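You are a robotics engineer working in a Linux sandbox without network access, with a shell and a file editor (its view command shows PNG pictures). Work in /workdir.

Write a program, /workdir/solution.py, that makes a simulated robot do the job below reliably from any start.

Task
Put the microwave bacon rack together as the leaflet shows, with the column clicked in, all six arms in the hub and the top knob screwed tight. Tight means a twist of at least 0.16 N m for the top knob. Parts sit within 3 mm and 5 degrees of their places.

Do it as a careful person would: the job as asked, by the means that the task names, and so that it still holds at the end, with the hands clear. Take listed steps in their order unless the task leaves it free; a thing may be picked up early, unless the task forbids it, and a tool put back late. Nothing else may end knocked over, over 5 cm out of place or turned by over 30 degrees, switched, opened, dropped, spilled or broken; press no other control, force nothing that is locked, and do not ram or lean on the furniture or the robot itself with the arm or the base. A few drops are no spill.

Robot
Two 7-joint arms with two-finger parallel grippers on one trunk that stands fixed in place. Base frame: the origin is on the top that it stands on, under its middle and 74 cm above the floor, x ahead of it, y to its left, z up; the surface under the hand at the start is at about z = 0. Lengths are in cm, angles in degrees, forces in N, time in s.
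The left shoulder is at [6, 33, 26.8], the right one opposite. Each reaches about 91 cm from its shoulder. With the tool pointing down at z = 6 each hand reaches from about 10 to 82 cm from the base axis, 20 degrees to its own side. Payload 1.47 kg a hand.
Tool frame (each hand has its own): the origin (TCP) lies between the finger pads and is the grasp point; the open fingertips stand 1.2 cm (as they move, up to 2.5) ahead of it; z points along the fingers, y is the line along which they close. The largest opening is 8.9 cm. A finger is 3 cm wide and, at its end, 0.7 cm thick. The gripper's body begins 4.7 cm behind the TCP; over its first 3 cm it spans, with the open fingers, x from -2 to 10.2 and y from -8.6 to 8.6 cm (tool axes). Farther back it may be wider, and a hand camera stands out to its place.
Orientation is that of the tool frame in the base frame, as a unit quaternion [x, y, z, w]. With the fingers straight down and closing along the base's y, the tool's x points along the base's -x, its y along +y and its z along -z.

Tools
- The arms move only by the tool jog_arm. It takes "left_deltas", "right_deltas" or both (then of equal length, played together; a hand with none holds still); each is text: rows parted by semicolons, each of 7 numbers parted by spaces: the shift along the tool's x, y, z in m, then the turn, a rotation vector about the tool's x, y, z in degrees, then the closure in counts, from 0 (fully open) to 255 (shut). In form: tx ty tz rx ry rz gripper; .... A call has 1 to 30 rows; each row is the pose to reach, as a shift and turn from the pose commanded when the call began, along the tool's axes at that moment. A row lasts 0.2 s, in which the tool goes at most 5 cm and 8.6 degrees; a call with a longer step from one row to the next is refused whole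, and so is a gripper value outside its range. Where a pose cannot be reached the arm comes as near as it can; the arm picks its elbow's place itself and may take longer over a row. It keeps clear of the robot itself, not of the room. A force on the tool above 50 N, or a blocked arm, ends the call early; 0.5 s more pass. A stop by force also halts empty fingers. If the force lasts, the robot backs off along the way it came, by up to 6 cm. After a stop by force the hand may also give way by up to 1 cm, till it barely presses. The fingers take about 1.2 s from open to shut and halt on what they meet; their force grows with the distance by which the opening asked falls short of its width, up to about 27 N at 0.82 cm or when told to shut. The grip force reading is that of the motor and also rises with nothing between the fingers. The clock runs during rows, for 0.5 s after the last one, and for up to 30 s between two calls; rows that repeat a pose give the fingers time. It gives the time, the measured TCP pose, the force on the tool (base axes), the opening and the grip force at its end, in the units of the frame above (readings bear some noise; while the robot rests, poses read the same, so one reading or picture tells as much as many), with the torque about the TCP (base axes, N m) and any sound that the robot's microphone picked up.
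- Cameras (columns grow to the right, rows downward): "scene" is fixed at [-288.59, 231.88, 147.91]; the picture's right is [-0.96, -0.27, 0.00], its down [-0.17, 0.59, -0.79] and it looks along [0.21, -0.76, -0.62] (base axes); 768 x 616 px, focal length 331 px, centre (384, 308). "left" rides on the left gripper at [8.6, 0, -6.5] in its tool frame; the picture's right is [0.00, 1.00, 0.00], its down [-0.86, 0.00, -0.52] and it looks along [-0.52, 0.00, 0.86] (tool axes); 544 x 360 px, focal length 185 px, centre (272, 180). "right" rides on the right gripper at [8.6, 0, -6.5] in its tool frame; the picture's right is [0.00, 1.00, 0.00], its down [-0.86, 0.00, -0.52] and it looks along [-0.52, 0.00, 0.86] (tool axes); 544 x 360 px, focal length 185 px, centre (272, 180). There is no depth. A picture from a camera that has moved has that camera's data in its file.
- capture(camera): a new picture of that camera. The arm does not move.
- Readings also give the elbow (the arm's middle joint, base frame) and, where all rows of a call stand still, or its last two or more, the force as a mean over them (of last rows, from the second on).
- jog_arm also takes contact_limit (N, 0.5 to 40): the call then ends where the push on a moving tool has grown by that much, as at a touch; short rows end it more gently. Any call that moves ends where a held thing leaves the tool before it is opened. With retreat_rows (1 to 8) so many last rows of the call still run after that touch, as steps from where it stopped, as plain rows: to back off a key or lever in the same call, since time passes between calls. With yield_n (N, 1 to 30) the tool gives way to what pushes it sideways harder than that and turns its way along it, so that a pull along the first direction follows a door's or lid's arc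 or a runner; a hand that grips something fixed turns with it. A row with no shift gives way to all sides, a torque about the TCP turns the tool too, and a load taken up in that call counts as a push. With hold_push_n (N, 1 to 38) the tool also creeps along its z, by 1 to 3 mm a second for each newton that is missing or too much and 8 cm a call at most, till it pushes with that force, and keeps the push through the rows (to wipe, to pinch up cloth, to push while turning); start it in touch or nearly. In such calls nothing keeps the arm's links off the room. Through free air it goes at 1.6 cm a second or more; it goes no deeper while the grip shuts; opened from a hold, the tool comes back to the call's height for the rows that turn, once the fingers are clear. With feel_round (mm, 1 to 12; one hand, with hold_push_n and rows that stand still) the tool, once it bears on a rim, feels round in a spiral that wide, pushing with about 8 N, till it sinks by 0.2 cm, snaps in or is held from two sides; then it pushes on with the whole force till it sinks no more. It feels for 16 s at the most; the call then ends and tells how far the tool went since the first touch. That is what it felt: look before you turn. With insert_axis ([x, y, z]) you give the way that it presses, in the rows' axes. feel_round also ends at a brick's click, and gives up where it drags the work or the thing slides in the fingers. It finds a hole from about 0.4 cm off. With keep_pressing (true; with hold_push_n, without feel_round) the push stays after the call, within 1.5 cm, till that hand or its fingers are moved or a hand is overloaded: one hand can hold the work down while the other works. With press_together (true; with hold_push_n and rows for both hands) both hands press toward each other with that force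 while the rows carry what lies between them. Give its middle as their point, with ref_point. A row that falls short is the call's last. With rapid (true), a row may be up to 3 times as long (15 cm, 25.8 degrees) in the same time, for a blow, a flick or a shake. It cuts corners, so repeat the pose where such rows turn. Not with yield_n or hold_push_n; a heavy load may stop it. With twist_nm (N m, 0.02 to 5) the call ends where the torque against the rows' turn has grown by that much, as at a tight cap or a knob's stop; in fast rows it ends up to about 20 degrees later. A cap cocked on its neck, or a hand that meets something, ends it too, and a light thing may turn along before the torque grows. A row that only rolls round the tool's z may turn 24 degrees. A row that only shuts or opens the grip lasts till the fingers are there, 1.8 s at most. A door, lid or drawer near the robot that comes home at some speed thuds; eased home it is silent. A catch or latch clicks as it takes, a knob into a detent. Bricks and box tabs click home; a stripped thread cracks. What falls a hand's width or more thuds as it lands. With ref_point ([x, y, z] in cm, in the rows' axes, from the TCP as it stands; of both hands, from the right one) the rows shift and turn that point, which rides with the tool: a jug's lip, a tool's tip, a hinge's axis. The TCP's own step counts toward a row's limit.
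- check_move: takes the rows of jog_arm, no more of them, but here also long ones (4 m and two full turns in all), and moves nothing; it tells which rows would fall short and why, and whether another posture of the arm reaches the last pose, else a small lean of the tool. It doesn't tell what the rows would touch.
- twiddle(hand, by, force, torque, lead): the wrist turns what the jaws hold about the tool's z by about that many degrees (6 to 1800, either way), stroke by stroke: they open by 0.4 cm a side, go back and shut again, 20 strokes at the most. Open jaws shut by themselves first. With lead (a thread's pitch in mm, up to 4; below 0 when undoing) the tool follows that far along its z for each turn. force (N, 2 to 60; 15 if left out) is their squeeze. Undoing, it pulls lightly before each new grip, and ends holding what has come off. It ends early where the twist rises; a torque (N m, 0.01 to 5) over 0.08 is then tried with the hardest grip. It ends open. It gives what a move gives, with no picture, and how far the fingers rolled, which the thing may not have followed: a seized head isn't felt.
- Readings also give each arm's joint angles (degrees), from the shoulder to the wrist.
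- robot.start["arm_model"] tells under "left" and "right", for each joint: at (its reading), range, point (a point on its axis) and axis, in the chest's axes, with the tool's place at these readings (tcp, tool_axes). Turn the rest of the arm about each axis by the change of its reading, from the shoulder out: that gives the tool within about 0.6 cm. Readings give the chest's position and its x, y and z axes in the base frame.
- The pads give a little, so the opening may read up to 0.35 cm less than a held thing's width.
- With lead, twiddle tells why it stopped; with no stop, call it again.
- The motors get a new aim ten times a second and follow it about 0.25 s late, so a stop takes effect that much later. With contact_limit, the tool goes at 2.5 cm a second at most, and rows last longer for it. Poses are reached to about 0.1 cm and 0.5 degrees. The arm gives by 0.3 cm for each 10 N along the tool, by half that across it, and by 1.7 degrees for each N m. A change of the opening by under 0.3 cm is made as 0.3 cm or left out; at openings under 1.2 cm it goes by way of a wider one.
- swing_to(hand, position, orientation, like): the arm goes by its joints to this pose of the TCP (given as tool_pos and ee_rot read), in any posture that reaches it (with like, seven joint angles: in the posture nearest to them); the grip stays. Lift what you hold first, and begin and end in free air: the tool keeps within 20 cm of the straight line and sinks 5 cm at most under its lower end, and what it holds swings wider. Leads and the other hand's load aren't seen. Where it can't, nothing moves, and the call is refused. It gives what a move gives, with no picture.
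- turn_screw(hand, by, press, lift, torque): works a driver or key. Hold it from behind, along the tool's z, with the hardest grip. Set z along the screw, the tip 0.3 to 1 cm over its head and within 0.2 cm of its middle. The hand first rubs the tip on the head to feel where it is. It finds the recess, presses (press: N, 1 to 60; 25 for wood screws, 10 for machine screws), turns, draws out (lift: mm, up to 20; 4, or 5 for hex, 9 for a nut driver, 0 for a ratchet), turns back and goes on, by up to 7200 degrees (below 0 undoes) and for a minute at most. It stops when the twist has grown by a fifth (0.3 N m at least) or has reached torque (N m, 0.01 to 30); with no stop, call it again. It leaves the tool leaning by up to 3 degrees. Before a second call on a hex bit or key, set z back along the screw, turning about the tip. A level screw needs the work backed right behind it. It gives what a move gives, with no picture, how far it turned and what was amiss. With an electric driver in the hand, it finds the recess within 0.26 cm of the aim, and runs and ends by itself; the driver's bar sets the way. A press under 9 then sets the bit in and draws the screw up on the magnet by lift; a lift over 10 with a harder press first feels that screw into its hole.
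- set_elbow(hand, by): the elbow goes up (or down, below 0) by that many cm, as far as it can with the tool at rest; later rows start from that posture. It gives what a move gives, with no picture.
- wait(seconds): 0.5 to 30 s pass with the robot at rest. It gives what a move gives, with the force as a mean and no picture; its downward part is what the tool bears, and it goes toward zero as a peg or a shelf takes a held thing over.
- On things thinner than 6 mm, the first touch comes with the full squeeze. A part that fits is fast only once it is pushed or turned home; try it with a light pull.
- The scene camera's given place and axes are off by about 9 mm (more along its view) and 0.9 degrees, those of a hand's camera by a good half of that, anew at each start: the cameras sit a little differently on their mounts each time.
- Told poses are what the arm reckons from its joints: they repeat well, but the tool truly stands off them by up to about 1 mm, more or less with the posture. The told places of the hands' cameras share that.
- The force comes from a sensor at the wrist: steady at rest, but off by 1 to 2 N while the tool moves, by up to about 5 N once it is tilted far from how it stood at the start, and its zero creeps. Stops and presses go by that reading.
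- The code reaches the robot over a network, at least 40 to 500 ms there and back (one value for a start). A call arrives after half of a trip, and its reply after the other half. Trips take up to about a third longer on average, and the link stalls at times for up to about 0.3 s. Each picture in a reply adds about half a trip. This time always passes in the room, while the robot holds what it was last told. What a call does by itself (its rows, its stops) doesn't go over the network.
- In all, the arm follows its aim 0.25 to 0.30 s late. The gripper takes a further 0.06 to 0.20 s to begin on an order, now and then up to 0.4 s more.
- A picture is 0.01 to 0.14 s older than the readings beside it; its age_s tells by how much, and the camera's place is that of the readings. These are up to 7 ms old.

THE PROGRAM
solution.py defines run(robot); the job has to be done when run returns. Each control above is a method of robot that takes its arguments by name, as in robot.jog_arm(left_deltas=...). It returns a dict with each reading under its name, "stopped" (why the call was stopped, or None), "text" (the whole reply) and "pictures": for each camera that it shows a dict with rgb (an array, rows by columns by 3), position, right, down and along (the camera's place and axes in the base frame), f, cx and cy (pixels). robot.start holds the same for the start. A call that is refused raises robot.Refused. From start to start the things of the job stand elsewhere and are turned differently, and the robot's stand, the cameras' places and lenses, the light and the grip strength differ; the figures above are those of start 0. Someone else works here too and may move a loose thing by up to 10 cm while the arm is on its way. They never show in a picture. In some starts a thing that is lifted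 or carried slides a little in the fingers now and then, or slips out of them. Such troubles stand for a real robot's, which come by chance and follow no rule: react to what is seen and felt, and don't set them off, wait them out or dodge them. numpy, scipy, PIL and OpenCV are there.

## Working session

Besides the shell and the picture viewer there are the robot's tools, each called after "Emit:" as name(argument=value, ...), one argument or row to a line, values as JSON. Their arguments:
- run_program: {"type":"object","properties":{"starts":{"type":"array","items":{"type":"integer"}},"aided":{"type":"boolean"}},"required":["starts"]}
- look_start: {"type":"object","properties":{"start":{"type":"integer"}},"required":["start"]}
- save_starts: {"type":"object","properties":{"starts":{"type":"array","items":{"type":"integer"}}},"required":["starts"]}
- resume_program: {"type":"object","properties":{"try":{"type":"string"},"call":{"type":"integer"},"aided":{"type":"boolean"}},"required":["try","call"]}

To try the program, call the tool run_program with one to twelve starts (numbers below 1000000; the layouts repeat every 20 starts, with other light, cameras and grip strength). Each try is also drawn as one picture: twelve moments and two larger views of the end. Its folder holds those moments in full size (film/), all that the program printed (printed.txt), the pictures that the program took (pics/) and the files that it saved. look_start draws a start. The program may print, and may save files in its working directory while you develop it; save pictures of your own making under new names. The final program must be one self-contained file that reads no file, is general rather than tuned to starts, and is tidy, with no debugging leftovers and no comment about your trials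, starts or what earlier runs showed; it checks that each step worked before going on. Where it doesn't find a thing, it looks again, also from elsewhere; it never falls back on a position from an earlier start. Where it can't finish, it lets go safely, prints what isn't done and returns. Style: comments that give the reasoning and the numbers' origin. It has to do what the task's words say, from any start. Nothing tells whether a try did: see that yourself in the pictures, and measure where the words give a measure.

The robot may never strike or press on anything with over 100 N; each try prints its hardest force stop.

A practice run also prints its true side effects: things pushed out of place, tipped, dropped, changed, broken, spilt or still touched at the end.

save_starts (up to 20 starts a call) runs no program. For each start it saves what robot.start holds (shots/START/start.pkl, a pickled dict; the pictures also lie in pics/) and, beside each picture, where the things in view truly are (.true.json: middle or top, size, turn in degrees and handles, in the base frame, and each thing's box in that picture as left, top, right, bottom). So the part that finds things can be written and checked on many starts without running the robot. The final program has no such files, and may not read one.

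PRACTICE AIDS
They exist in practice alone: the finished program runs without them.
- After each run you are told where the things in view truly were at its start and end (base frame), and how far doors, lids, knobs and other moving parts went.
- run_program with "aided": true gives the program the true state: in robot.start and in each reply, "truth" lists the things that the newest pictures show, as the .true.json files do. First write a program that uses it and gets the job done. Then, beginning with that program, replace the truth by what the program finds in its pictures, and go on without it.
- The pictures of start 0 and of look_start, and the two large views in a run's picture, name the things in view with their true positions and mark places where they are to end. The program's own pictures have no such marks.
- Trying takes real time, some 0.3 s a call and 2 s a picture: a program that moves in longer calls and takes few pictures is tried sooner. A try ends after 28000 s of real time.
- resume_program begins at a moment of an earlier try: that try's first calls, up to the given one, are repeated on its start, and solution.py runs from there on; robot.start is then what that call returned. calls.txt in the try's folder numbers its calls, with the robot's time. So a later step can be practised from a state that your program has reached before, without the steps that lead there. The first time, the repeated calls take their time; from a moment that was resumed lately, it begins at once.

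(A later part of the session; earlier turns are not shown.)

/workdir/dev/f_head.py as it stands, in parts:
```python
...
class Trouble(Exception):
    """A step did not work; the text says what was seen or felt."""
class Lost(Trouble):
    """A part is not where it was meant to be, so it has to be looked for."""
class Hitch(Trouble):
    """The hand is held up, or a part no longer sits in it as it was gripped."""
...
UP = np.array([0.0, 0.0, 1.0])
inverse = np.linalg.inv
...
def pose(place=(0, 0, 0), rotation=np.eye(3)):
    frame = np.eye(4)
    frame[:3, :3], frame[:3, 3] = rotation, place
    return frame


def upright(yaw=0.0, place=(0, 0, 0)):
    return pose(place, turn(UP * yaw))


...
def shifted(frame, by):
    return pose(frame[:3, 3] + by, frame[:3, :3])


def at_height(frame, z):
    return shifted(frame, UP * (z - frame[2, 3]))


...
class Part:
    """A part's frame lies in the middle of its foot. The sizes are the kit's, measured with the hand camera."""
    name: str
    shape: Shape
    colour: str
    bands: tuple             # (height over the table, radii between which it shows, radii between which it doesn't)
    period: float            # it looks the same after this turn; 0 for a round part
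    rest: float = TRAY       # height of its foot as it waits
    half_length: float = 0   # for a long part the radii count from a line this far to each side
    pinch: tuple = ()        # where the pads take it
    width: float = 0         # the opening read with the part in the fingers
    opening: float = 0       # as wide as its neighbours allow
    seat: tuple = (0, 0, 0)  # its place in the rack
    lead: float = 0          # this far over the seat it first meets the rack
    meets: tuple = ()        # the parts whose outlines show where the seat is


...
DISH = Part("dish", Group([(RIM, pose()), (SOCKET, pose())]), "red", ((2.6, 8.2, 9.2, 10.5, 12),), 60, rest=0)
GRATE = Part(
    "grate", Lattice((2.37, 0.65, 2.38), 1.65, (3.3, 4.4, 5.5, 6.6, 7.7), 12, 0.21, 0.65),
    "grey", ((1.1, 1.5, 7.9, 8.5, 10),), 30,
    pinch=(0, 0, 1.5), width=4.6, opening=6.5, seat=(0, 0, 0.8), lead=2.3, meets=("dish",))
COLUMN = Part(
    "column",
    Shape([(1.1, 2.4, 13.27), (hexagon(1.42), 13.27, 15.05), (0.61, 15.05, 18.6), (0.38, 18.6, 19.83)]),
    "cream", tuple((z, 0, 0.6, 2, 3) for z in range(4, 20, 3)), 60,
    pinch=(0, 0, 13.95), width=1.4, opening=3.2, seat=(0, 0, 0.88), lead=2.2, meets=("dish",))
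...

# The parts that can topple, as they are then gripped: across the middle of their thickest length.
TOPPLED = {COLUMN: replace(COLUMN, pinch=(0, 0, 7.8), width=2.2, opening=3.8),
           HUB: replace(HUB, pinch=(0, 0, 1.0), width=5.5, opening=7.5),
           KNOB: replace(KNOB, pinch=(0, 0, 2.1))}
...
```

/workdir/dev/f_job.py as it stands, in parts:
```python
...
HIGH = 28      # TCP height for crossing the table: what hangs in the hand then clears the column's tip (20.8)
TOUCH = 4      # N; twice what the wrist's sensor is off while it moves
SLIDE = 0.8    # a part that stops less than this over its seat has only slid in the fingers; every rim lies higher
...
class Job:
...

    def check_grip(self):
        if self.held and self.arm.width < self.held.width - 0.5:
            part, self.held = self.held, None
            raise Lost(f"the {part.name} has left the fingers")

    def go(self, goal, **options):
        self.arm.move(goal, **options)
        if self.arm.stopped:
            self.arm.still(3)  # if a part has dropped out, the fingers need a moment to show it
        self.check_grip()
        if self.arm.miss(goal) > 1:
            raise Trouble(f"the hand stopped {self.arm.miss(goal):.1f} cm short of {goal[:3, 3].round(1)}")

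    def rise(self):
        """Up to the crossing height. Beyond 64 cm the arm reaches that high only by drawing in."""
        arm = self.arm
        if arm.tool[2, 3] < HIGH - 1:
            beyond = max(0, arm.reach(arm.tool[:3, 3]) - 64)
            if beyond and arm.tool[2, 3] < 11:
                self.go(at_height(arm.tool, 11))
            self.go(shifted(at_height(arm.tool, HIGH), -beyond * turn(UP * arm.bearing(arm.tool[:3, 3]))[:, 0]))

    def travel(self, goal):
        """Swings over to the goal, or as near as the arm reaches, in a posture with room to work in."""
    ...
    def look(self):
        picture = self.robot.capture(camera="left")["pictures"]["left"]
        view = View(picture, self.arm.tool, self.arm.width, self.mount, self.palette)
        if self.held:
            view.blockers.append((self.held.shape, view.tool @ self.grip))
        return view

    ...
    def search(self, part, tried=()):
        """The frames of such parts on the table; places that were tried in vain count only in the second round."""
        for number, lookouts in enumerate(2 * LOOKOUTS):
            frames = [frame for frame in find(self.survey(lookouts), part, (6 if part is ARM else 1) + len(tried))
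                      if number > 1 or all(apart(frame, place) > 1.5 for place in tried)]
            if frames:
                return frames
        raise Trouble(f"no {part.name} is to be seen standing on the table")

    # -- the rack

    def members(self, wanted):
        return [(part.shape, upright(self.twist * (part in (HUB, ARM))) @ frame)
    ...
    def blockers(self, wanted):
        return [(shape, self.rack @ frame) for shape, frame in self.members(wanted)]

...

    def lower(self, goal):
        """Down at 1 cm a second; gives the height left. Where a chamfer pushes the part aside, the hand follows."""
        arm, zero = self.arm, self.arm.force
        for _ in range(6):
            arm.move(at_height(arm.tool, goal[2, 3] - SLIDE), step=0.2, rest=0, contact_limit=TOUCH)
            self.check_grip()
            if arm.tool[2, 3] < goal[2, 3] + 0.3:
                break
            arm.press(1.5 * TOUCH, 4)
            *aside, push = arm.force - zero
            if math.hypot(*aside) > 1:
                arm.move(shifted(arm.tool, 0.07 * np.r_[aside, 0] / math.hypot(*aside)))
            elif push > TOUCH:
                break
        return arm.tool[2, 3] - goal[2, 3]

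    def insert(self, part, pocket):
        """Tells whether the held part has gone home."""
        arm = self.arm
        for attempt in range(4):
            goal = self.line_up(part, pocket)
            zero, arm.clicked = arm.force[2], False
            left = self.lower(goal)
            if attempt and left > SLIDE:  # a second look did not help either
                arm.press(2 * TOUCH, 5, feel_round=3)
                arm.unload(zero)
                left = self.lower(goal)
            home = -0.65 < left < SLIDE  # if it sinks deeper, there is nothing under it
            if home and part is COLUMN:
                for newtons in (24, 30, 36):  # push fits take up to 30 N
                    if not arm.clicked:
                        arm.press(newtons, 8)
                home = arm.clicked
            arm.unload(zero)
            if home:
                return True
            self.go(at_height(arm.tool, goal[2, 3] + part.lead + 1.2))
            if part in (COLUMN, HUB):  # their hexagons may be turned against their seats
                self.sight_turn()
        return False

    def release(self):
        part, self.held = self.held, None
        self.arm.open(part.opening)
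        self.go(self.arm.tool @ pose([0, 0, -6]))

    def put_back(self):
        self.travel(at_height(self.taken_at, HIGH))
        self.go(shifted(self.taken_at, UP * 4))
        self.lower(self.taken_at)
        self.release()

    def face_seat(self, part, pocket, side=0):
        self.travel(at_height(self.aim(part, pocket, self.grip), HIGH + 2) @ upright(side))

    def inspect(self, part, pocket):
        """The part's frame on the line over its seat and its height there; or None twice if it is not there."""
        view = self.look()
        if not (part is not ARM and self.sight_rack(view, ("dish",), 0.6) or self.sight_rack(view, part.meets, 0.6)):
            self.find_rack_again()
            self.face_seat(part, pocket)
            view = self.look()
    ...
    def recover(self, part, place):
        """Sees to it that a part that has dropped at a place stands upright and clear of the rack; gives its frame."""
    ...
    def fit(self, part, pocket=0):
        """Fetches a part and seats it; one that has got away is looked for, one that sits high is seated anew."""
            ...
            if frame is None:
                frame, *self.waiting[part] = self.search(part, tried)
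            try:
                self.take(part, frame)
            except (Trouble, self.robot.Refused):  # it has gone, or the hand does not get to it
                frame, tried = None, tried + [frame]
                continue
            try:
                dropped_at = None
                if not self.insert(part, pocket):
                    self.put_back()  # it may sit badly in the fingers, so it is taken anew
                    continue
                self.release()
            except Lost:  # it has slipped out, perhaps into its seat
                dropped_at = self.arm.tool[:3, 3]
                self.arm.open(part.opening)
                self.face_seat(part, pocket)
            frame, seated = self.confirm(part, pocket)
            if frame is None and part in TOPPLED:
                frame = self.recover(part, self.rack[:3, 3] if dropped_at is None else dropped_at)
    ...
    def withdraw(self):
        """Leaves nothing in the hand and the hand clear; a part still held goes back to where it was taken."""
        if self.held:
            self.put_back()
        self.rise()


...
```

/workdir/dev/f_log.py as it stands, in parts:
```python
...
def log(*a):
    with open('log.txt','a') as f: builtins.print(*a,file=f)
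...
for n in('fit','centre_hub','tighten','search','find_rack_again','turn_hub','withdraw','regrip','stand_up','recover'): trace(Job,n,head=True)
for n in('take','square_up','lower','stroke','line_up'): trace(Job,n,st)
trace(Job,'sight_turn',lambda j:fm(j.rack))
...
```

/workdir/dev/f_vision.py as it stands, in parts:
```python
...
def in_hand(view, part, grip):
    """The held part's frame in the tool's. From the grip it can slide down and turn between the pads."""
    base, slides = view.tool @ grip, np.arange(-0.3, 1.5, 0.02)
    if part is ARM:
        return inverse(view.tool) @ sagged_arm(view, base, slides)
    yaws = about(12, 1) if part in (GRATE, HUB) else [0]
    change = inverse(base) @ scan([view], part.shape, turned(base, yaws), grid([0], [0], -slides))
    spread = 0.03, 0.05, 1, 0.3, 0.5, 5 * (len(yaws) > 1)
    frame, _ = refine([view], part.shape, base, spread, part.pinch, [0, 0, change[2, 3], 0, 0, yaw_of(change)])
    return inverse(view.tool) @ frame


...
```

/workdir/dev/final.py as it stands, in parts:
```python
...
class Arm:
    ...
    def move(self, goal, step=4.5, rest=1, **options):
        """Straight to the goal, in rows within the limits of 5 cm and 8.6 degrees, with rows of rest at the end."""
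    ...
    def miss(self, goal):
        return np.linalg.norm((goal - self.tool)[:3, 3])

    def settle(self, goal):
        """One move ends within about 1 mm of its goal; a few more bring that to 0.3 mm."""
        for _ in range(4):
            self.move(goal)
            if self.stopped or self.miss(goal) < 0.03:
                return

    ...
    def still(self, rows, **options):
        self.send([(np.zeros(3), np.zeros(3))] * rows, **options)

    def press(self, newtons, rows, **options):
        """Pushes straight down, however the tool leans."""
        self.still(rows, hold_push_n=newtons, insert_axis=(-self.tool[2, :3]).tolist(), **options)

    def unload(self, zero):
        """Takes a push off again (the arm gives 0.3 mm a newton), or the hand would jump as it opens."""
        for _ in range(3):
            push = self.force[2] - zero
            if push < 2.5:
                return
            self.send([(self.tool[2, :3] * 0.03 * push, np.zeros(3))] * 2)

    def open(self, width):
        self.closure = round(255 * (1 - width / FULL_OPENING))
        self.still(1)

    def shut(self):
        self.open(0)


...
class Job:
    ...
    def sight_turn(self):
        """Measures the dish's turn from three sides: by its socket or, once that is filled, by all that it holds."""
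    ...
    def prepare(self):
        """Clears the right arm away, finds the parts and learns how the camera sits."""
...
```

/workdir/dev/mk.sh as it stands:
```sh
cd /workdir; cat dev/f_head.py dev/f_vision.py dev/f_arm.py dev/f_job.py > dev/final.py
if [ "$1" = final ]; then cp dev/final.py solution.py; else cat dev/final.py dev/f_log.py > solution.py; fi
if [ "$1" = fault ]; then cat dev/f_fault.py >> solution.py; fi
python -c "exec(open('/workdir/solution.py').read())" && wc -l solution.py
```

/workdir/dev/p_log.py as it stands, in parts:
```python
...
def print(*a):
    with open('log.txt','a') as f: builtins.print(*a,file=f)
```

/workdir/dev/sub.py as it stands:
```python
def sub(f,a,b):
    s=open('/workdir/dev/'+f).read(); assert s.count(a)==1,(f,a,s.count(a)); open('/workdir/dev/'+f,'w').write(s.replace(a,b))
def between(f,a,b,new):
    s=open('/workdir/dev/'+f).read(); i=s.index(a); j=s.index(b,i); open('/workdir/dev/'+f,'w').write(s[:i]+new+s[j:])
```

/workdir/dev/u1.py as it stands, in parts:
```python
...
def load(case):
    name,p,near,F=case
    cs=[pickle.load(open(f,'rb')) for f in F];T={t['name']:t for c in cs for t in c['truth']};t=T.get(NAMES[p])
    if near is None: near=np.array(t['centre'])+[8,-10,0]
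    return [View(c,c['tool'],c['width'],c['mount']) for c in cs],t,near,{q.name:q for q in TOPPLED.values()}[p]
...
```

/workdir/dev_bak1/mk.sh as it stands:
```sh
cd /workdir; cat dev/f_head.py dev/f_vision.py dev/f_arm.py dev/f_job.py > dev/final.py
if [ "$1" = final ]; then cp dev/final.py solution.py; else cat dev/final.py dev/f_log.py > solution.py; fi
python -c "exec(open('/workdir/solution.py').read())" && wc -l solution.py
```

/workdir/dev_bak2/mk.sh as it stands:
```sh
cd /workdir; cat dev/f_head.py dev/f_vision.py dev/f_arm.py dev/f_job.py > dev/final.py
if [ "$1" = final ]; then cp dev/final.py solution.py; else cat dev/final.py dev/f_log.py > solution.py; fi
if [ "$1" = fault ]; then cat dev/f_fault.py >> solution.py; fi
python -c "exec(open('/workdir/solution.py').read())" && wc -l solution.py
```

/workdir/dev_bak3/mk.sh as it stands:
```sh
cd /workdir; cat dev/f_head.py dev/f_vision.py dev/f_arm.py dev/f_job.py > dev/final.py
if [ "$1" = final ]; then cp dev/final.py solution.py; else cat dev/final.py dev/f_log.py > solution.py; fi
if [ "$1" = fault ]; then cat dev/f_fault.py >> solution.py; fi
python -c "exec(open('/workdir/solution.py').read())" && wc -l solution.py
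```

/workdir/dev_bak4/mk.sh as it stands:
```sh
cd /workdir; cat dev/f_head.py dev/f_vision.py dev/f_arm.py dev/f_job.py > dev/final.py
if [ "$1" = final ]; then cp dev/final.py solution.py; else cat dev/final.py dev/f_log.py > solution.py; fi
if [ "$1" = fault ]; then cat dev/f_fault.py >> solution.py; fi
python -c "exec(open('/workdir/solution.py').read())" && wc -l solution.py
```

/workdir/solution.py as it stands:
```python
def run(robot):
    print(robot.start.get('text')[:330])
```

```bash
cd /workdir && python - <<'E'
exec(open('dev/sub.py').read())
sub('f_head.py','''    opening: float = 0       # as wide as its neighbours allow
''','''    opening: float = 0       # as wide as its neighbours allow
    slide: float = 1.5       # it can slide down this far before it leaves the pads
''')
sub('f_head.py','''# The parts that can topple,''','''# A column that slides off its hexagon may be caught by its round neck (1.2 wide) or its thread (0.76).
HANGING = replace(COLUMN, pinch=(0, 0, 17.5), width=0.9, slide=6.6)

# The parts that can topple,''')
sub('f_vision.py','np.arange(-0.3, 1.5, 0.02)','np.arange(-0.3, part.slide, 0.02)')
between('f_job.py','    def check_grip(self):','    def rise(self):','''    def check_grip(self):
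        if self.held is COLUMN and HANGING.width - 0.5 < self.arm.width < COLUMN.width - 0.1:
            self.held = HANGING
            raise Hitch("the column has slid off its hexagon")
        if self.held and self.arm.width < self.held.width - 0.5:
            part, self.held = self.held, None
            raise Lost(f"the {part.name} has left the fingers")

    def go(self, goal, **options):
        arm = self.arm
        arm.move(goal, **options)
        if arm.stopped:
            arm.still(3)  # if a part has dropped out, the fingers need a moment to show it
        short = arm.miss(goal)
        if short > 1:
            arm.unload(0)  # it must not go on pressing on what holds it up
        self.check_grip()
        if short > 1:
            raise Hitch(f"the hand stopped {short:.1f} cm short of {goal[:3, 3].round(1)}")

''')
sub('f_job.py','''            if frames:
                return frames
        raise Trouble(f"no {part.name} is to be seen standing on the table")
''','''            if frames:
                return frames
        frame = self.recover(part, (tried[-1] if tried else self.rack)[:3, 3]) if part in TOPPLED else None
        if frame is None:
            raise Trouble(f"no {part.name} is to be seen standing on the table")
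        return [frame]
''')
sub('f_job.py','''    def lower(self, goal):
        """Down at 1 cm a second; gives the height left. Where a chamfer pushes the part aside, the hand follows."""
''','''    def lower(self, goal, feel=False):
        """Down at 1 cm a second; gives the height left. Where a chamfer pushes the part aside, the hand follows.

        If the part stops on a rim, the hand may feel round for the hole.
        """
''')
sub('f_job.py','''            elif push > TOUCH:
                break
        return arm.tool[2, 3] - goal[2, 3]
''','''            elif push > TOUCH:
                break
        if feel and arm.tool[2, 3] > goal[2, 3] + SLIDE:
            arm.press(2 * TOUCH, 5, feel_round=3)
            arm.unload(zero[2])
            return self.lower(goal)
        return arm.tool[2, 3] - goal[2, 3]
''')
between('f_job.py','''            left = self.lower(goal)
            if attempt and left > SLIDE''','            home = -0.65','''            left = self.lower(goal, feel=attempt > 0)  # the first time it sticks, a second look is gentler
''')
between('f_job.py','    def put_back(self):','    def face_seat','''    def put_back(self):
        """Sets the held part down where it was taken, however it has slid since."""
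        arm = self.arm
        self.travel(at_height(self.taken_at, HIGH))
        view = self.look()
        view.blockers.pop()
        goal = self.taken_at @ self.grip @ inverse(in_hand(view, self.held, self.grip))
        self.go(shifted(goal, UP * 5))
        arm.settle(shifted(goal, UP * 3))  # just over the tallest holder
        zero = arm.force[2]
        self.lower(goal, feel=True)
        arm.unload(zero)
        self.release()

''')
sub('f_job.py','''                dropped_at = None
                if not self.insert(part, pocket):
                    self.put_back()  # it may sit badly in the fingers, so it is taken anew
''','''                dropped_at, home = None, False
                with suppress(Hitch):
                    home = self.insert(part, pocket)
                if not home:
                    self.put_back()  # it may sit badly in the fingers, so it is taken anew
''')
s=open('dev/f_log.py').read()
s=s.replace("for n in('take','square_up','lower','stroke','line_up')","for n in('take','square_up','lower','stroke','line_up','put_back')")
open('dev/f_log.py','w').write(s)
E
cat > dev/f_resume414.py <<'E'


def run(robot):
    c=pickle.load(open('/workdir/runs/051_start414/019_take.pkl','rb'));d=pickle.load(open('/workdir/runs/051_start414/020_look_past.pkl','rb'))
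    job=Job(robot);job.mount=c['mount'];job.rack=c['rack'];job.arm.closure=255
    job.placed=[(DISH,pose()),(GRATE,upright(-143+21,GRATE.seat))];job.vacant=np.array([35.8,53.3,4.])
    job.survey
    frame=upright(31.8,[41.17,38.68,0.45])
    t=job.arm.tool.copy();t[2,3]=16.33
    def take(part,fr):
        job.take=lambda p,f:Job.take(job,p,f)
        job.held,job.taken_at=COLUMN,t;job.grip=d['grip']
    job.take=take;job.waiting={COLUMN:[frame]}
    job.fit(COLUMN);job.withdraw();print('done')
E
sh dev/mk.sh; cat dev/f_resume414.py >> solution.py; grep -n "take (column" -A3 runs/051_start414/log.txt
```

```text
1527 solution.py
54: take (column <41.08 38.73 0.45 y31.6 t0.0>)  -> None <41.07 38.65 16.32 y178.6 t0.4> F[0.  0.  0.1] T0.00 w1.41 
55-  pic 20
56-  in_hand (column <0.15 -0.11 15.87 y150.0 t0.4>)  -> <0.29 -0.13 15.88 y150.0 t0.8> 
57-  measure <29.53 19.36 0.00 y-21.3 t0.0> moved 0.03 0.0 fit 0.95
```

Emit:
resume_program(
  try="runs/050_start414",
  call=73,
  aided=true,
)

```text
start 414: the program ran to its end; ended at 183 s after 46 calls; force stops 0; side effects: none; picture: runs/054_start414/film.png
truly, at the start (base frame, cm): drip dish middle [29.6, 19.3, 1.5], turned 159.0 degrees; round grate middle [35.8, 53.3, 1.6], turned -88.0 degrees; rack hub middle [30.7, 39.1, 2.2], turned -88.0 degrees; rack arm middle [44.2, -21.6, 2.1], turned -88.0 degrees; rack arm middle [40.2, -21.8, 2.1], turned -88.0 degrees; rack arm middle [36.2, -21.9, 2.1], turned -88.0 degrees; rack arm middle [32.2, -22.1, 2.1], turned -88.0 degrees; rack arm middle [28.2, -22.3, 2.1], turned -88.0 degrees; rack arm middle [24.2, -22.4, 2.1], turned -88.0 degrees; splatter shield middle [33.6, -7.7, 2.5], turned -88.0 degrees; rack column middle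 [41.2, 38.7, 10.4], turned -88.0 degrees; bacon rack leaflet middle [58.7, 26.3, 13.3], turned -85.0 degrees; second bacon rack tray middle [33.8, -12.3, 1.0], turned -88.0 degrees
truly, at the end (base frame, cm): drip dish middle [29.6, 19.3, 1.5], turned 159.0 degrees; round grate middle [29.6, 19.3, 2.0], turned -143.0 degrees; rack hub middle [30.6, 39.1, 2.2], turned -88.0 degrees; splatter shield middle [33.6, -7.7, 2.5], turned -88.0 degrees; rack column middle [29.6, 19.3, 10.8], turned -141.0 degrees; top knob middle [23.2, 45.7, 1.8], turned -88.0 degrees; bacon rack leaflet middle [58.7, 26.3, 13.3], turned -85.0 degrees; first bacon rack tray middle [32.4, 48.0, 1.3], turned -88.0 degrees; second bacon rack tray middle [33.8, -12.3, 1.0], turned -88.0 degrees
done
```

```bash
cd /workdir && cut -c1-200 runs/054_start414/log.txt
```

```text
>fit (column)
 !line_up Hitch('the column has slid off its hexagon')
  pic 0
  in_hand (column <0.15 -0.11 15.87 y150.0 t0.4>)  -> <-0.05 0.05 20.03 y150.0 t0.6> 
  lower (<41.09 38.63 20.49 y178.7 t0.9>) {'feel': True} -> 0.08 <41.09 38.64 20.57 y178.7 t1.0> F[ 0.  -0.1  1. ] T0.00 w1.17 STOP
 put_back ()  -> None <41.00 38.54 26.54 y178.7 t1.0> F[ 0.1 -0.1 -0.4] T0.00 w3.17 
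  pic 1
  measure <41.03 38.72 0.45 y36.8 t0.0> moved 0.15 5.0 fit 0.87
  pic 2
  measure <40.99 38.77 0.45 y37.1 t0.0> moved 0.06 0.3 fit 0.86
  square_up ()  -> None <40.96 38.70 16.27 y-173.1 t0.6> F[0.2 0.  0.1] T0.00 w1.41 
  pic 3
  measure <41.04 38.76 0.45 y36.9 t0.0> moved 0.05 0.0 fit 0.71
 take (column <41.17 38.68 0.45 y31.8 t0.0>)  -> None <40.96 38.70 16.27 y-173.1 t0.6> F[0.2 0.  0.1] T0.00 w1.41 
  pic 4
  in_hand (column <0.17 0.09 15.82 y150.0 t0.6>)  -> <0.34 -0.00 16.29 y150.0 t0.9> 
  measure <29.57 19.28 0.00 y-21.3 t0.0> moved 0.09 0.0 fit 0.98
  pic 5
  in_hand (column <0.17 0.09 15.82 y150.0 t0.6>)  -> <0.31 -0.00 16.28 y150.0 t0.8> 
  measure <29.58 19.35 0.00 y-21.3 t0.0> moved 0.07 0.0 fit 0.96
 line_up (column 0)  -> <29.50 19.40 17.16 y128.7 t0.8> <29.56 19.41 19.69 y129.1 t1.1> F[-0.3 -0.2 -0.6] T0.00 w1.41 
 lower (<29.50 19.40 17.16 y128.7 t0.8>) {'feel': False} -> 0.18 <29.61 19.32 17.34 y129.0 t1.1> F[-0.2 -0.2  0.4] T0.00 w1.41 STOP
   TEXT heard: snap
 press (24 8)  -> None <29.77 19.18 17.08 y128.9 t0.5> F[-4.4  2.  23.2] T0.00 w1.41 
  pic 6
  measure <29.57 19.28 0.00 y-21.3 t0.0> moved 0.08 0.0 fit 0.94
 inspect (column 0)  -> (<29.65 19.23 1.03 y-21.3 t0.0> 0.15) twist 0.0
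>withdraw ()
```

```bash
cd /workdir && cat > dev/f_hang.py <<'E'


_old=Job.line_up;_n=[0]
SL=[]
def _line_up(self,part,pocket):
    arm=self.arm
    if part is COLUMN and _n[0]<3:
        rng=np.random.default_rng(int(abs(self.robot.start['pictures']['left']['rgb'].astype(float).sum()))%100000+_n[0])
        s=rng.uniform(*((1.4,2.2),(2.2,5.2),(5.2,6.2))[(1,2,0)[_n[0]]]);_n[0]+=1
        arm.open(2.2);arm.settle(shifted(arm.tool,UP*s));arm.shut();log('HANG %.2f w%.2f'%(s,arm.width));print('hang %.1f w%.2f'%(s,arm.width),end='; ')
    return _old(self,part,pocket)
Job.line_up=_line_up
def run(robot):
    job=Job(robot);job.prepare();job.fit(GRATE);job.sight_turn();job.fit(COLUMN);job.withdraw();print('done')
E
sh dev/mk.sh; cat dev/f_hang.py >> solution.py
```

```text
1527 solution.py
```

Emit:
run_program(
  starts=[420,423,426,435,437,438],
  aided=true,
)

```text
start 420: the program ran to its end; ended at 273 s after 178 calls; force stops 0; side effects: none; picture: runs/055_start420/film.png
truly, at the start (base frame, cm): drip dish middle [32.9, 23.5, 1.5], turned 82.0 degrees; round grate middle [34.9, 57.1, 1.6], turned -88.0 degrees; rack hub middle [29.8, 42.9, 2.2], turned -88.0 degrees; rack arm middle [44.2, -19.0, 2.1], turned -89.0 degrees; rack arm middle [40.2, -19.0, 2.1], turned -89.0 degrees; rack arm middle [36.2, -19.1, 2.1], turned -89.0 degrees; rack arm middle [32.2, -19.1, 2.1], turned -89.0 degrees; rack arm middle [28.2, -19.2, 2.1], turned -89.0 degrees; rack arm middle [24.2, -19.2, 2.1], turned -89.0 degrees; splatter shield middle [34.1, -4.8, 2.5], turned -89.0 degrees; rack column middle [40.3, 42.5, 10.4], turned -88.0 degrees; bacon rack leaflet middle [58.5, 29.1, 13.3], turned -83.0 degrees; second bacon rack tray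 middle [34.1, -9.4, 1.0], turned -89.0 degrees; first bacon rack tray middle [31.5, 51.8, 1.3], turned -88.0 degrees
truly, at the end (base frame, cm): drip dish middle [32.9, 23.5, 1.5], turned 82.0 degrees; round grate middle [33.0, 23.4, 2.0], turned -157.0 degrees; rack hub middle [29.8, 42.9, 2.2], turned -88.0 degrees; rack arm middle [28.2, -19.2, 2.1], turned -89.0 degrees; rack arm middle [24.2, -19.2, 2.1], turned -89.0 degrees; splatter shield middle [34.1, -4.8, 2.5], turned -89.0 degrees; rack column middle [32.9, 23.5, 10.8], turned -97.0 degrees; top knob middle [22.4, 49.5, 1.8], turned -88.0 degrees; bacon rack leaflet middle [58.5, 29.1, 13.3], turned -83.0 degrees; first bacon rack tray middle [31.5, 51.7, 1.3], turned -88.0 degrees; second bacon rack tray middle [34.1, -9.4, 1.0], turned -89.0 degrees
hang 4.8 w1.20; hang 5.9 w0.75; hang 1.5 w1.20; done

start 423: the program crashed; ended at 300 s after 183 calls; force stops 0; side effects: none; picture: runs/055_start423/film.png
truly, at the start (base frame, cm): drip dish middle [31.5, 20.4, 1.5], turned -82.0 degrees; round grate middle [30.5, 53.4, 1.6], turned -91.0 degrees; rack hub middle [24.7, 39.5, 2.2], turned -91.0 degrees; rack arm middle [38.2, -17.7, 2.1], turned -82.0 degrees; rack arm middle [34.2, -18.3, 2.1], turned -82.0 degrees; rack arm middle [30.3, -18.9, 2.1], turned -82.0 degrees; rack arm middle [26.3, -19.5, 2.1], turned -82.0 degrees; splatter shield middle [26.2, -5.0, 2.5], turned -82.0 degrees; rack column middle [35.2, 38.7, 10.4], turned -91.0 degrees; bacon rack leaflet middle [54.9, 23.5, 13.3], turned -87.0 degrees; second bacon rack tray middle [26.9, -9.6, 1.0], turned -82.0 degrees
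truly, at the end (base frame, cm): drip dish middle [31.5, 20.4, 1.5], turned -82.0 degrees; round grate middle [31.6, 20.4, 2.0], turned -143.0 degrees; rack hub middle [24.7, 39.5, 2.2], turned -91.0 degrees; rack arm middle [38.2, -17.7, 2.1], turned -82.0 degrees; rack arm middle [34.2, -18.3, 2.1], turned -82.0 degrees; rack arm middle [30.3, -18.9, 2.1], turned -82.0 degrees; rack arm middle [26.3, -19.5, 2.1], turned -82.0 degrees; rack arm middle [22.4, -20.1, 2.1], turned -82.0 degrees; rack arm middle [18.4, -20.7, 2.1], turned -82.0 degrees; splatter shield middle [26.2, -5.0, 2.5], turned -82.0 degrees; rack column middle [42.9, 38.4, 7.8], turned -92.0 degrees; top knob middle [17.6, 46.4, 1.8], turned -91.0 degrees; second bacon rack tray middle [26.9, -9.6, 1.0], turned -82.0 degrees
hang 4.9 w1.20; Traceback (most recent call last):
  File "<frozen runpy>", line 203, in _run_module_as_main
  File "<frozen runpy>", line 88, in _run_code
  File "solution.py", line 1541, in run
    job=Job(robot);job.prepare();job.fit(GRATE);job.sight_turn();job.fit(COLUMN);job.withdraw();print('done')
                                                                 ~~~~~~~^^^^^^^^
  File "solution.py", line 1466, in w
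    try: r=fn(*a,**k)
           ~~^^^^^^^^
  File "solution.py", line 1290, in fit
    frame, *self.waiting[part] = self.search(part, tried)
                                 ~~~~~~~~~~~^^^^^^^^^^^^^
  File "solution.py", line 1466, in w
    try: r=fn(*a,**k)
           ~~^^^^^^^^
  File "solution.py", line 917, in search
    raise Trouble(f"no {part.name} is to be seen standing on the table")
<run_path>.Trouble: no column is to be seen standing on the table

start 426: the program crashed; ended at 293 s after 208 calls; force stops 0; side effects: none; picture: runs/055_start426/film.png
truly, at the start (base frame, cm): drip dish middle [36.6, 22.9, 1.5], turned 170.0 degrees; round grate middle [36.6, 55.3, 1.6], turned -91.0 degrees; rack hub middle [30.8, 41.4, 2.1], turned -91.0 degrees; rack arm middle [40.6, -16.1, 2.1], turned -82.0 degrees; rack arm middle [36.7, -16.7, 2.1], turned -82.0 degrees; rack arm middle [32.7, -17.2, 2.1], turned -82.0 degrees; rack arm middle [28.7, -17.8, 2.1], turned -82.0 degrees; rack arm middle [24.8, -18.4, 2.1], turned -82.0 degrees; rack arm middle [20.8, -19.0, 2.1], turned -82.0 degrees; splatter shield middle [28.6, -3.4, 2.5], turned -82.0 degrees; rack column middle [41.3, 40.5, 10.4], turned -91.0 degrees; bacon rack leaflet middle [60.9, 30.4, 13.3], turned -91.0 degrees; second bacon rack tray middle [29.3, -7.9, 1.0], turned -82.0 degrees; first bacon rack tray middle [32.9, 50.1, 1.3], turned -91.0 degrees
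truly, at the end (base frame, cm): drip dish middle [36.6, 22.9, 1.5], turned 170.0 degrees; round grate middle [36.6, 22.9, 2.0], turned -161.0 degrees; rack hub middle [30.8, 41.4, 2.1], turned -91.0 degrees; rack arm middle [40.6, -16.1, 2.1], turned -82.0 degrees; rack arm middle [36.7, -16.7, 2.1], turned -82.0 degrees; rack arm middle [32.7, -17.2, 2.1], turned -82.0 degrees; rack arm middle [28.7, -17.8, 2.1], turned -82.0 degrees; rack arm middle [24.8, -18.4, 2.1], turned -82.0 degrees; rack arm middle [20.8, -19.0, 2.1], turned -82.0 degrees; splatter shield middle [28.6, -3.4, 2.5], turned -82.0 degrees; rack column middle [49.2, 41.0, 7.4], turned -92.0 degrees; second bacon rack tray middle [29.3, -7.9, 1.0], turned -82.0 degrees
hang 5.1 w0.75; hang 5.3 w0.75; Traceback (most recent call last):
  File "<frozen runpy>", line 203, in _run_module_as_main
  File "<frozen runpy>", line 88, in _run_code
  File "solution.py", line 1541, in run
    job=Job(robot);job.prepare();job.fit(GRATE);job.sight_turn();job.fit(COLUMN);job.withdraw();print('done')
                                                                 ~~~~~~~^^^^^^^^
  File "solution.py", line 1466, in w
    try: r=fn(*a,**k)
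           ~~^^^^^^^^
  File "solution.py", line 1290, in fit
    frame, *self.waiting[part] = self.search(part, tried)
                                 ~~~~~~~~~~~^^^^^^^^^^^^^
  File "solution.py", line 1466, in w
    try: r=fn(*a,**k)
           ~~^^^^^^^^
  File "solution.py", line 917, in search
    raise Trouble(f"no {part.name} is to be seen standing on the table")
<run_path>.Trouble: no column is to be seen standing on the table

start 435: the program ran to its end; ended at 303 s after 188 calls; force stops 0; side effects: none; picture: runs/055_start435/film.png
truly, at the start (base frame, cm): drip dish middle [29.0, 9.5, 1.5], turned -84.0 degrees; round grate middle [36.1, 43.7, 1.7], turned -90.0 degrees; rack hub middle [30.5, 29.7, 2.2], turned -90.0 degrees; rack arm middle [43.0, -27.3, 2.1], turned -80.0 degrees; rack arm middle [39.0, -28.0, 2.1], turned -80.0 degrees; rack arm middle [35.1, -28.7, 2.1], turned -80.0 degrees; rack arm middle [31.1, -29.4, 2.1], turned -80.0 degrees; rack arm middle [27.2, -30.0, 2.1], turned -80.0 degrees; splatter shield middle [30.6, -14.9, 2.5], turned -80.0 degrees; rack column middle [41.0, 29.0, 10.4], turned -90.0 degrees; bacon rack leaflet middle [61.4, 12.9, 13.3], turned -89.0 degrees; second bacon rack tray middle [31.4, -19.5, 1.0], turned -80.0 degrees; first bacon rack tray middle [32.5, 38.5, 1.3], turned -90.0 degrees
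truly, at the end (base frame, cm): drip dish middle [29.0, 9.5, 1.5], turned -84.0 degrees; round grate middle [29.0, 9.5, 2.0], turned -142.0 degrees; rack hub middle [30.5, 29.7, 2.2], turned -90.0 degrees; splatter shield middle [30.6, -14.9, 2.5], turned -80.0 degrees; rack column middle [29.0, 9.5, 10.8], turned -143.0 degrees; top knob middle [23.3, 36.5, 1.8], turned -90.0 degrees; bacon rack leaflet middle [61.4, 12.9, 13.3], turned -89.0 degrees; first bacon rack tray middle [32.5, 38.5, 1.3], turned -90.0 degrees; second bacon rack tray middle [31.4, -19.5, 1.0], turned -80.0 degrees
hang 3.6 w1.20; hang 5.5 w0.76; hang 2.1 w1.20; done

start 437: the program ran to its end; ended at 273 s after 189 calls; force stops 0; side effects: none; picture: runs/055_start437/film.png
truly, at the start (base frame, cm): drip dish middle [22.8, 13.5, 1.5], turned 78.0 degrees; round grate middle [30.1, 47.8, 1.6], turned -86.0 degrees; rack hub middle [25.6, 33.4, 2.2], turned -86.0 degrees; rack arm middle [37.2, -25.4, 2.1], turned -84.0 degrees; rack arm middle [33.3, -25.9, 2.1], turned -84.0 degrees; rack arm middle [29.3, -26.3, 2.1], turned -84.0 degrees; rack arm middle [25.3, -26.7, 2.1], turned -84.0 degrees; rack arm middle [21.3, -27.1, 2.1], turned -84.0 degrees; splatter shield middle [25.8, -12.2, 2.5], turned -84.0 degrees; rack column middle [36.1, 33.5, 10.4], turned -86.0 degrees; bacon rack leaflet middle [56.1, 14.9, 13.3], turned -93.0 degrees; second bacon rack tray middle [26.3, -16.8, 1.0], turned -84.0 degrees
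truly, at the end (base frame, cm): drip dish middle [22.8, 13.5, 1.5], turned 78.0 degrees; round grate middle [22.8, 13.4, 2.0], turned -162.0 degrees; rack hub middle [25.5, 33.4, 2.2], turned -86.0 degrees; splatter shield middle [25.8, -12.2, 2.5], turned -84.0 degrees; rack column middle [22.8, 13.5, 10.8], turned -162.0 degrees; top knob middle [17.9, 39.6, 1.8], turned -86.0 degrees; bacon rack leaflet middle [56.1, 14.9, 13.3], turned -93.0 degrees; first bacon rack tray middle [26.9, 42.3, 1.3], turned -86.0 degrees; second bacon rack tray middle [26.3, -16.8, 1.0], turned -84.0 degrees
hang 2.5 w1.22; hang 6.0 w0.76; hang 1.9 w1.22; done

start 438: the program ran to its end; ended at 310 s after 183 calls; force stops 0; side effects: none; picture: runs/055_start438/film.png
truly, at the start (base frame, cm): drip dish middle [30.6, 24.5, 1.5], turned -56.0 degrees; round grate middle [36.1, 58.7, 1.7], turned -90.0 degrees; rack hub middle [30.5, 44.7, 2.2], turned -90.0 degrees; rack arm middle [42.3, -20.0, 2.1], turned -99.0 degrees; rack arm middle [38.3, -19.4, 2.1], turned -99.0 degrees; rack arm middle [34.4, -18.7, 2.1], turned -99.0 degrees; rack arm middle [30.4, -18.1, 2.1], turned -99.0 degrees; rack arm middle [26.5, -17.5, 2.1], turned -99.0 degrees; rack arm middle [22.5, -16.8, 2.1], turned -99.0 degrees; splatter shield middle [34.7, -4.3, 2.5], turned -99.0 degrees; rack column middle [41.0, 44.0, 10.4], turned -90.0 degrees; top knob middle [23.3, 51.5, 1.8], turned -90.0 degrees; second bacon rack tray middle [33.9, -8.8, 1.0], turned -99.0 degrees; bacon rack leaflet middle [58.8, 32.5, 13.3], turned -89.0 degrees
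truly, at the end (base frame, cm): drip dish middle [30.6, 24.5, 1.5], turned -56.0 degrees; round grate middle [30.6, 24.5, 2.0], turned -146.0 degrees; rack hub middle [30.5, 44.7, 2.2], turned -90.0 degrees; splatter shield middle [34.7, -4.3, 2.5], turned -99.0 degrees; rack column middle [30.6, 24.5, 10.8], turned -116.0 degrees; top knob middle [23.3, 51.5, 1.8], turned -90.0 degrees; bacon rack leaflet middle [58.8, 32.5, 13.3], turned -89.0 degrees; first bacon rack tray middle [32.5, 53.5, 1.3], turned -90.0 degrees; second bacon rack tray middle [33.9, -8.8, 1.0], turned -99.0 degrees
hang 5.1 w0.76; hang 5.8 w0.76; hang 2.1 w1.20; done
```

```bash
cd /workdir; for s in 423 426; do echo == $s; sed -n '/>fit (column/,$p' runs/055_start$s/log.txt | grep -v "^ *pic" | cut -c1-190 | head -40; done; echo; grep -h -A8 HANG runs/055_start4{20,35,37,38}/log.txt | grep -E "HANG|in_hand|lower|TEXT" | cut -c1-190
```

```text
== 423
>fit (column)
  measure <35.20 38.64 0.45 y-32.5 t0.0> moved 0.02 -3.5 fit 0.84
  measure <35.18 38.63 0.45 y-31.3 t0.0> moved 0.02 1.2 fit 0.83
  square_up ()  -> None <35.19 38.62 16.32 y178.9 t0.3> F[-0.3  0.4  0. ] T0.00 w1.40 
  measure <35.20 38.66 0.45 y-31.1 t0.0> moved 0.04 -0.0 fit 0.76
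 take (column <35.21 38.64 0.45 y-29.0 t0.0>)  -> None <35.19 38.62 16.32 y178.9 t0.3> F[-0.3  0.4  0. ] T0.00 w1.40 
HANG 4.94 w1.20
 !line_up Hitch('the column has slid off its hexagon')
  in_hand (column <-0.05 -0.01 15.87 y-150.0 t0.3>)  -> <0.07 0.02 20.78 y-150.0 t0.3> 
   press (6.00 4)  -> None <35.34 38.69 23.29 y178.9 t0.5> F[-0.4  0.2  5.2] T0.01 w1.20 
   TEXT the left tool went since the first touch: [0.02, -0.23, -0.18]
   press (8 5) {'feel_round': 3} -> None <35.35 38.45 23.13 y178.1 t0.6> F[-0.1  0.3  6.6] T0.02 w1.20 
    press (6.00 4)  -> None <35.31 38.39 23.12 y179.0 t0.8> F[-0.3  0.5  5.1] T0.00 w1.20 
    press (6.00 4)  -> None <35.27 38.38 23.12 y179.0 t0.9> F[-0.4  0.4  5.3] T-0.01 w1.20 
    press (6.00 4)  -> None <35.24 38.37 23.10 y179.0 t0.9> F[-0.2  0.6  5.2] T0.00 w1.20 
    press (6.00 4)  -> None <35.32 38.38 23.11 y179.0 t0.8> F[-0.6  0.3  4.8] T-0.01 w1.20 
    press (6.00 4)  -> None <35.32 38.36 23.10 y179.0 t0.9> F[0.  0.5 6.3] T0.00 w1.20 
   lower (<35.21 38.62 21.23 y178.9 t0.3>)  -> 1.87 <35.32 38.36 23.10 y179.0 t0.9> F[0.  0.5 6.3] T0.00 w1.20 
  lower (<35.21 38.62 21.23 y178.9 t0.3>) {'feel': True} -> 1.87 <35.32 38.36 23.10 y179.0 t0.9> F[0.  0.5 6.3] T0.00 w1.20 
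 put_back ()  -> None <35.15 38.27 29.07 y179.0 t0.3> F[-0.3  0.3 -0.5] T0.00 w3.16 
  measure <38.77 38.50 0.45 y-31.4 t0.0> moved 3.57 -2.4 fit 0.25
 !take Lost('the column is no longer at [35.2 38.6]')
 >search (column (<35.21 38.64 0.45 y-29.0 t0.0>))
  find (() column 2)  -> () 
  find (() column 2)  -> () 
  find (() column 2)  -> () 
  find (() column 2)  -> () 
  >recover (column [35.21 38.64  0.45])
   find_fallen (() column ..)  -> None 
 !search Trouble('no column is to be seen standing on the table')
!fit Trouble('no column is to be seen standing on the table')
== 426
>fit (column)
  measure <41.31 40.47 0.45 y-30.2 t0.0> moved 0.05 0.6 fit 0.78
  measure <41.29 40.47 0.45 y-35.8 t0.0> moved 0.02 -5.6 fit 0.83
  square_up ()  -> None <41.30 40.46 16.30 y174.4 t0.2> F[-0.3  0.1  0.1] T0.01 w1.40 
  measure <41.36 40.43 0.45 y-35.6 t0.0> moved 0.08 0.0 fit 0.75
 take (column <41.27 40.43 0.45 y-30.7 t0.0>)  -> None <41.30 40.46 16.30 y174.4 t0.2> F[-0.3  0.1  0.1] T0.01 w1.40 
HANG 5.06 w0.75
 !line_up Hitch('the column has slid off its hexagon')
  in_hand (column <0.09 -0.01 15.85 y-150.0 t0.2>)  -> <0.13 0.02 20.88 y-150.0 t0.2> 
  lower (<41.29 40.44 21.33 y174.4 t0.2>) {'feel': True} -> 0.26 <41.40 40.37 21.59 y174.3 t0.4> F[0.2 0.5 0.5] T0.01 w0.75 STOP
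 put_back ()  -> None <41.29 40.38 27.57 y174.3 t0.3> F[-0.3  0.1 -0.2] T0.00 w3.25 
  measure <41.16 40.45 0.45 y-29.7 t0.0> moved 0.12 1.0 fit 0.82
  measure <41.14 40.45 0.45 y-34.3 t0.0> moved 0.02 -4.6 fit 0.81
  square_up ()  -> None <41.10 40.51 16.28 y175.5 t0.1> F[-0.1  0.2 -0.3] T0.00 w1.40 
  measure <41.21 40.46 0.45 y-34.5 t0.0> moved 0.07 -0.0 fit 0.71
 take (column <41.27 40.43 0.45 y-30.7 t0.0>)  -> None <41.10 40.51 16.28 y175.5 t0.1> F[-0.1  0.2 -0.3] T0.00 w1.40 
HANG 5.32 w0.75
 !line_up Hitch('the column has slid off its hexagon')
  in_hand (column <0.11 0.01 15.83 y-150.0 t0.1>)  -> <0.33 0.01 20.99 y-150.0 t0.6> 
   press (6.00 4)  -> None <41.17 40.50 23.70 y175.5 t0.6> F[-0.1  0.1  5.2] T0.02 w0.75 
   TEXT the left tool went since the first touch: [0.01, -0.19, -0.05]
   press (8 5) {'feel_round': 3} -> None <41.22 40.31 23.65 y175.0 t0.1> F[0.5 0.7 7.3] T0.00 w0.75 
    press (6.00 4)  -> None <41.07 40.27 23.68 y175.5 t0.5> F[0.  0.5 5.2] T-0.01 w0.75 
   lower (<41.10 40.48 21.44 y175.5 t0.6>)  -> 2.24 <41.07 40.27 23.68 y175.5 t0.5> F[0.  0.5 5.2] T-0.01 w0.75 
  lower (<41.10 40.48 21.44 y175.5 t0.6>) {'feel': True} -> 2.24 <41.07 40.27 23.68 y175.5 t0.5> F[0.  0.5 5.2] T-0.01 w0.75 
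 put_back ()  -> None <41.08 40.21 29.64 y175.5 t0.5> F[-0.4  0.3  0.2] T0.00 w3.25 
  measure <45.20 40.66 0.45 y-44.5 t0.0> moved 3.93 -13.8 fit 0.30
  measure <45.11 38.20 0.45 y-20.8 t0.0> moved 2.46 23.7 fit 0.23
 !take Lost('the column is no longer at [45.2 40.7]')
 >search (column (<41.27 40.43 0.45 y-30.7 t0.0>))
  find (() column 2)  -> () 
  find (() column 2)  -> () 
  find (() column 2)  -> () 
  find (() column 2)  -> () 
  >recover (column [41.27 40.43  0.45])
   find_fallen (() column ..)  -> None 
 !search Trouble('no column is to be seen standing on the table')
!fit Trouble('no column is to be seen standing on the table')

HANG 4.82 w1.20
  in_hand (column <0.14 0.08 15.92 y150.0 t0.3>)  -> <0.21 0.03 20.63 y150.0 t0.3> 
  lower (<40.27 42.44 21.08 y179.3 t0.3>) {'feel': True} -> 0.07 <40.39 42.46 21.15 y179.3 t0.3> F[0.  0.2 0.7] T0.00 w1.20 STOP
HANG 5.87 w0.75
  in_hand (column <0.03 -0.04 15.85 y150.0 t0.3>)  -> <0.09 -0.08 21.59 y150.0 t0.5> 
  lower (<40.31 42.45 22.04 y177.4 t0.5>) {'feel': True} -> 0.16 <40.46 42.50 22.20 y177.4 t0.6> F[-0.2  0.2  0.6] T-0.01 w0.75 STOP
HANG 1.50 w1.20
  in_hand (column <0.10 -0.02 15.82 y150.0 t0.2>)  -> <0.21 0.01 17.35 y150.0 t0.4> 
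  lower (<40.14 42.40 17.80 y176.2 t0.4>) {'feel': True} -> 0.09 <40.18 42.45 17.89 y176.2 t0.4> F[-0.2  0.1  0.6] T0.01 w1.20 STOP
HANG 3.63 w1.20
  in_hand (column <0.14 0.01 15.94 y150.0 t0.4>)  -> <0.51 0.01 19.41 y150.0 t1.5> 
  lower (<40.98 29.12 19.87 y177.7 t1.5>) {'feel': True} -> 0.12 <41.03 29.04 19.99 y177.7 t1.1> F[ 0.2 -0.3  0.4] T-0.01 w1.20 STOP
HANG 5.54 w0.76
  in_hand (column <-0.05 -0.01 15.88 y150.0 t0.5>)  -> <0.16 0.09 21.16 y150.0 t0.8> 
  lower (<41.02 29.18 21.61 y177.0 t0.8>) {'feel': True} -> 0.25 <40.94 29.13 21.86 y176.8 t0.6> F[ 0.2 -0.3  0.6] T-0.01 w0.76 STOP
HANG 2.08 w1.20
  in_hand (column <0.06 -0.05 15.84 y150.0 t0.1>)  -> <0.19 -0.05 17.57 y150.0 t0.6> 
  lower (<40.92 29.14 18.02 y177.7 t0.6>) {'feel': True} -> 0.26 <40.89 29.03 18.28 y177.9 t1.1> F[ 0.  -0.8  0.7] T0.00 w1.20 STOP
HANG 2.48 w1.22
  in_hand (column <0.08 -0.03 15.91 y-150.0 t0.2>)  -> <0.14 -0.02 18.35 y-150.0 t0.3> 
  lower (<36.07 33.41 18.80 y-177.2 t0.3>) {'feel': True} -> 0.05 <36.17 33.42 18.85 y-177.2 t0.5> F[ 0.  -0.1  0.5] T0.01 w1.22 STOP
HANG 5.99 w0.76
  in_hand (column <0.11 -0.10 15.84 y-150.0 t0.3>)  -> <0.26 -0.16 21.75 y-150.0 t0.7> 
  lower (<35.92 33.39 22.20 y-177.2 t0.7>) {'feel': True} -> 0.05 <35.99 33.34 22.25 y-177.4 t0.4> F[ 0.3 -0.1 -0.1] T0.00 w0.76 STOP
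HANG 1.90 w1.22
  in_hand (column <0.11 -0.05 15.83 y-150.0 t0.2>)  -> <0.13 -0.03 17.70 y-150.0 t0.2> 
  lower (<35.93 33.41 18.15 y179.1 t0.2>) {'feel': True} -> 0.03 <35.97 33.45 18.18 y179.1 t0.3> F[ 0.7 -0.1 -0.1] T0.00 w1.22 STOP
HANG 5.14 w0.76
  in_hand (column <0.03 -0.01 15.88 y150.0 t0.0>)  -> <0.01 -0.04 20.95 y150.0 t0.0> 
  lower (<40.93 44.07 21.40 y176.4 t0.0>) {'feel': True} -> 0.11 <40.93 44.09 21.51 y176.4 t0.0> F[-0.5  0.1  0.3] T-0.01 w0.76 STOP
HANG 5.79 w0.76
  in_hand (column <0.08 -0.01 15.84 y150.0 t0.0>)  -> <0.24 0.02 21.72 y150.0 t0.5> 
  lower (<40.77 44.10 22.17 y173.8 t0.5>) {'feel': True} -> -0.10 <40.82 44.10 22.07 y173.8 t0.6> F[-0.1  0.3  0.2] T-0.01 w0.76 STOP
HANG 2.07 w1.20
  in_hand (column <0.09 -0.05 15.82 y150.0 t0.2>)  -> <0.08 -0.03 17.85 y150.0 t0.1> 
  lower (<40.84 44.09 18.30 y171.5 t0.1>) {'feel': True} -> 0.00 <40.90 44.10 18.30 y171.5 t0.2> F[-0.3  0.1  0.4] T0.00 w1.20 STOP
```

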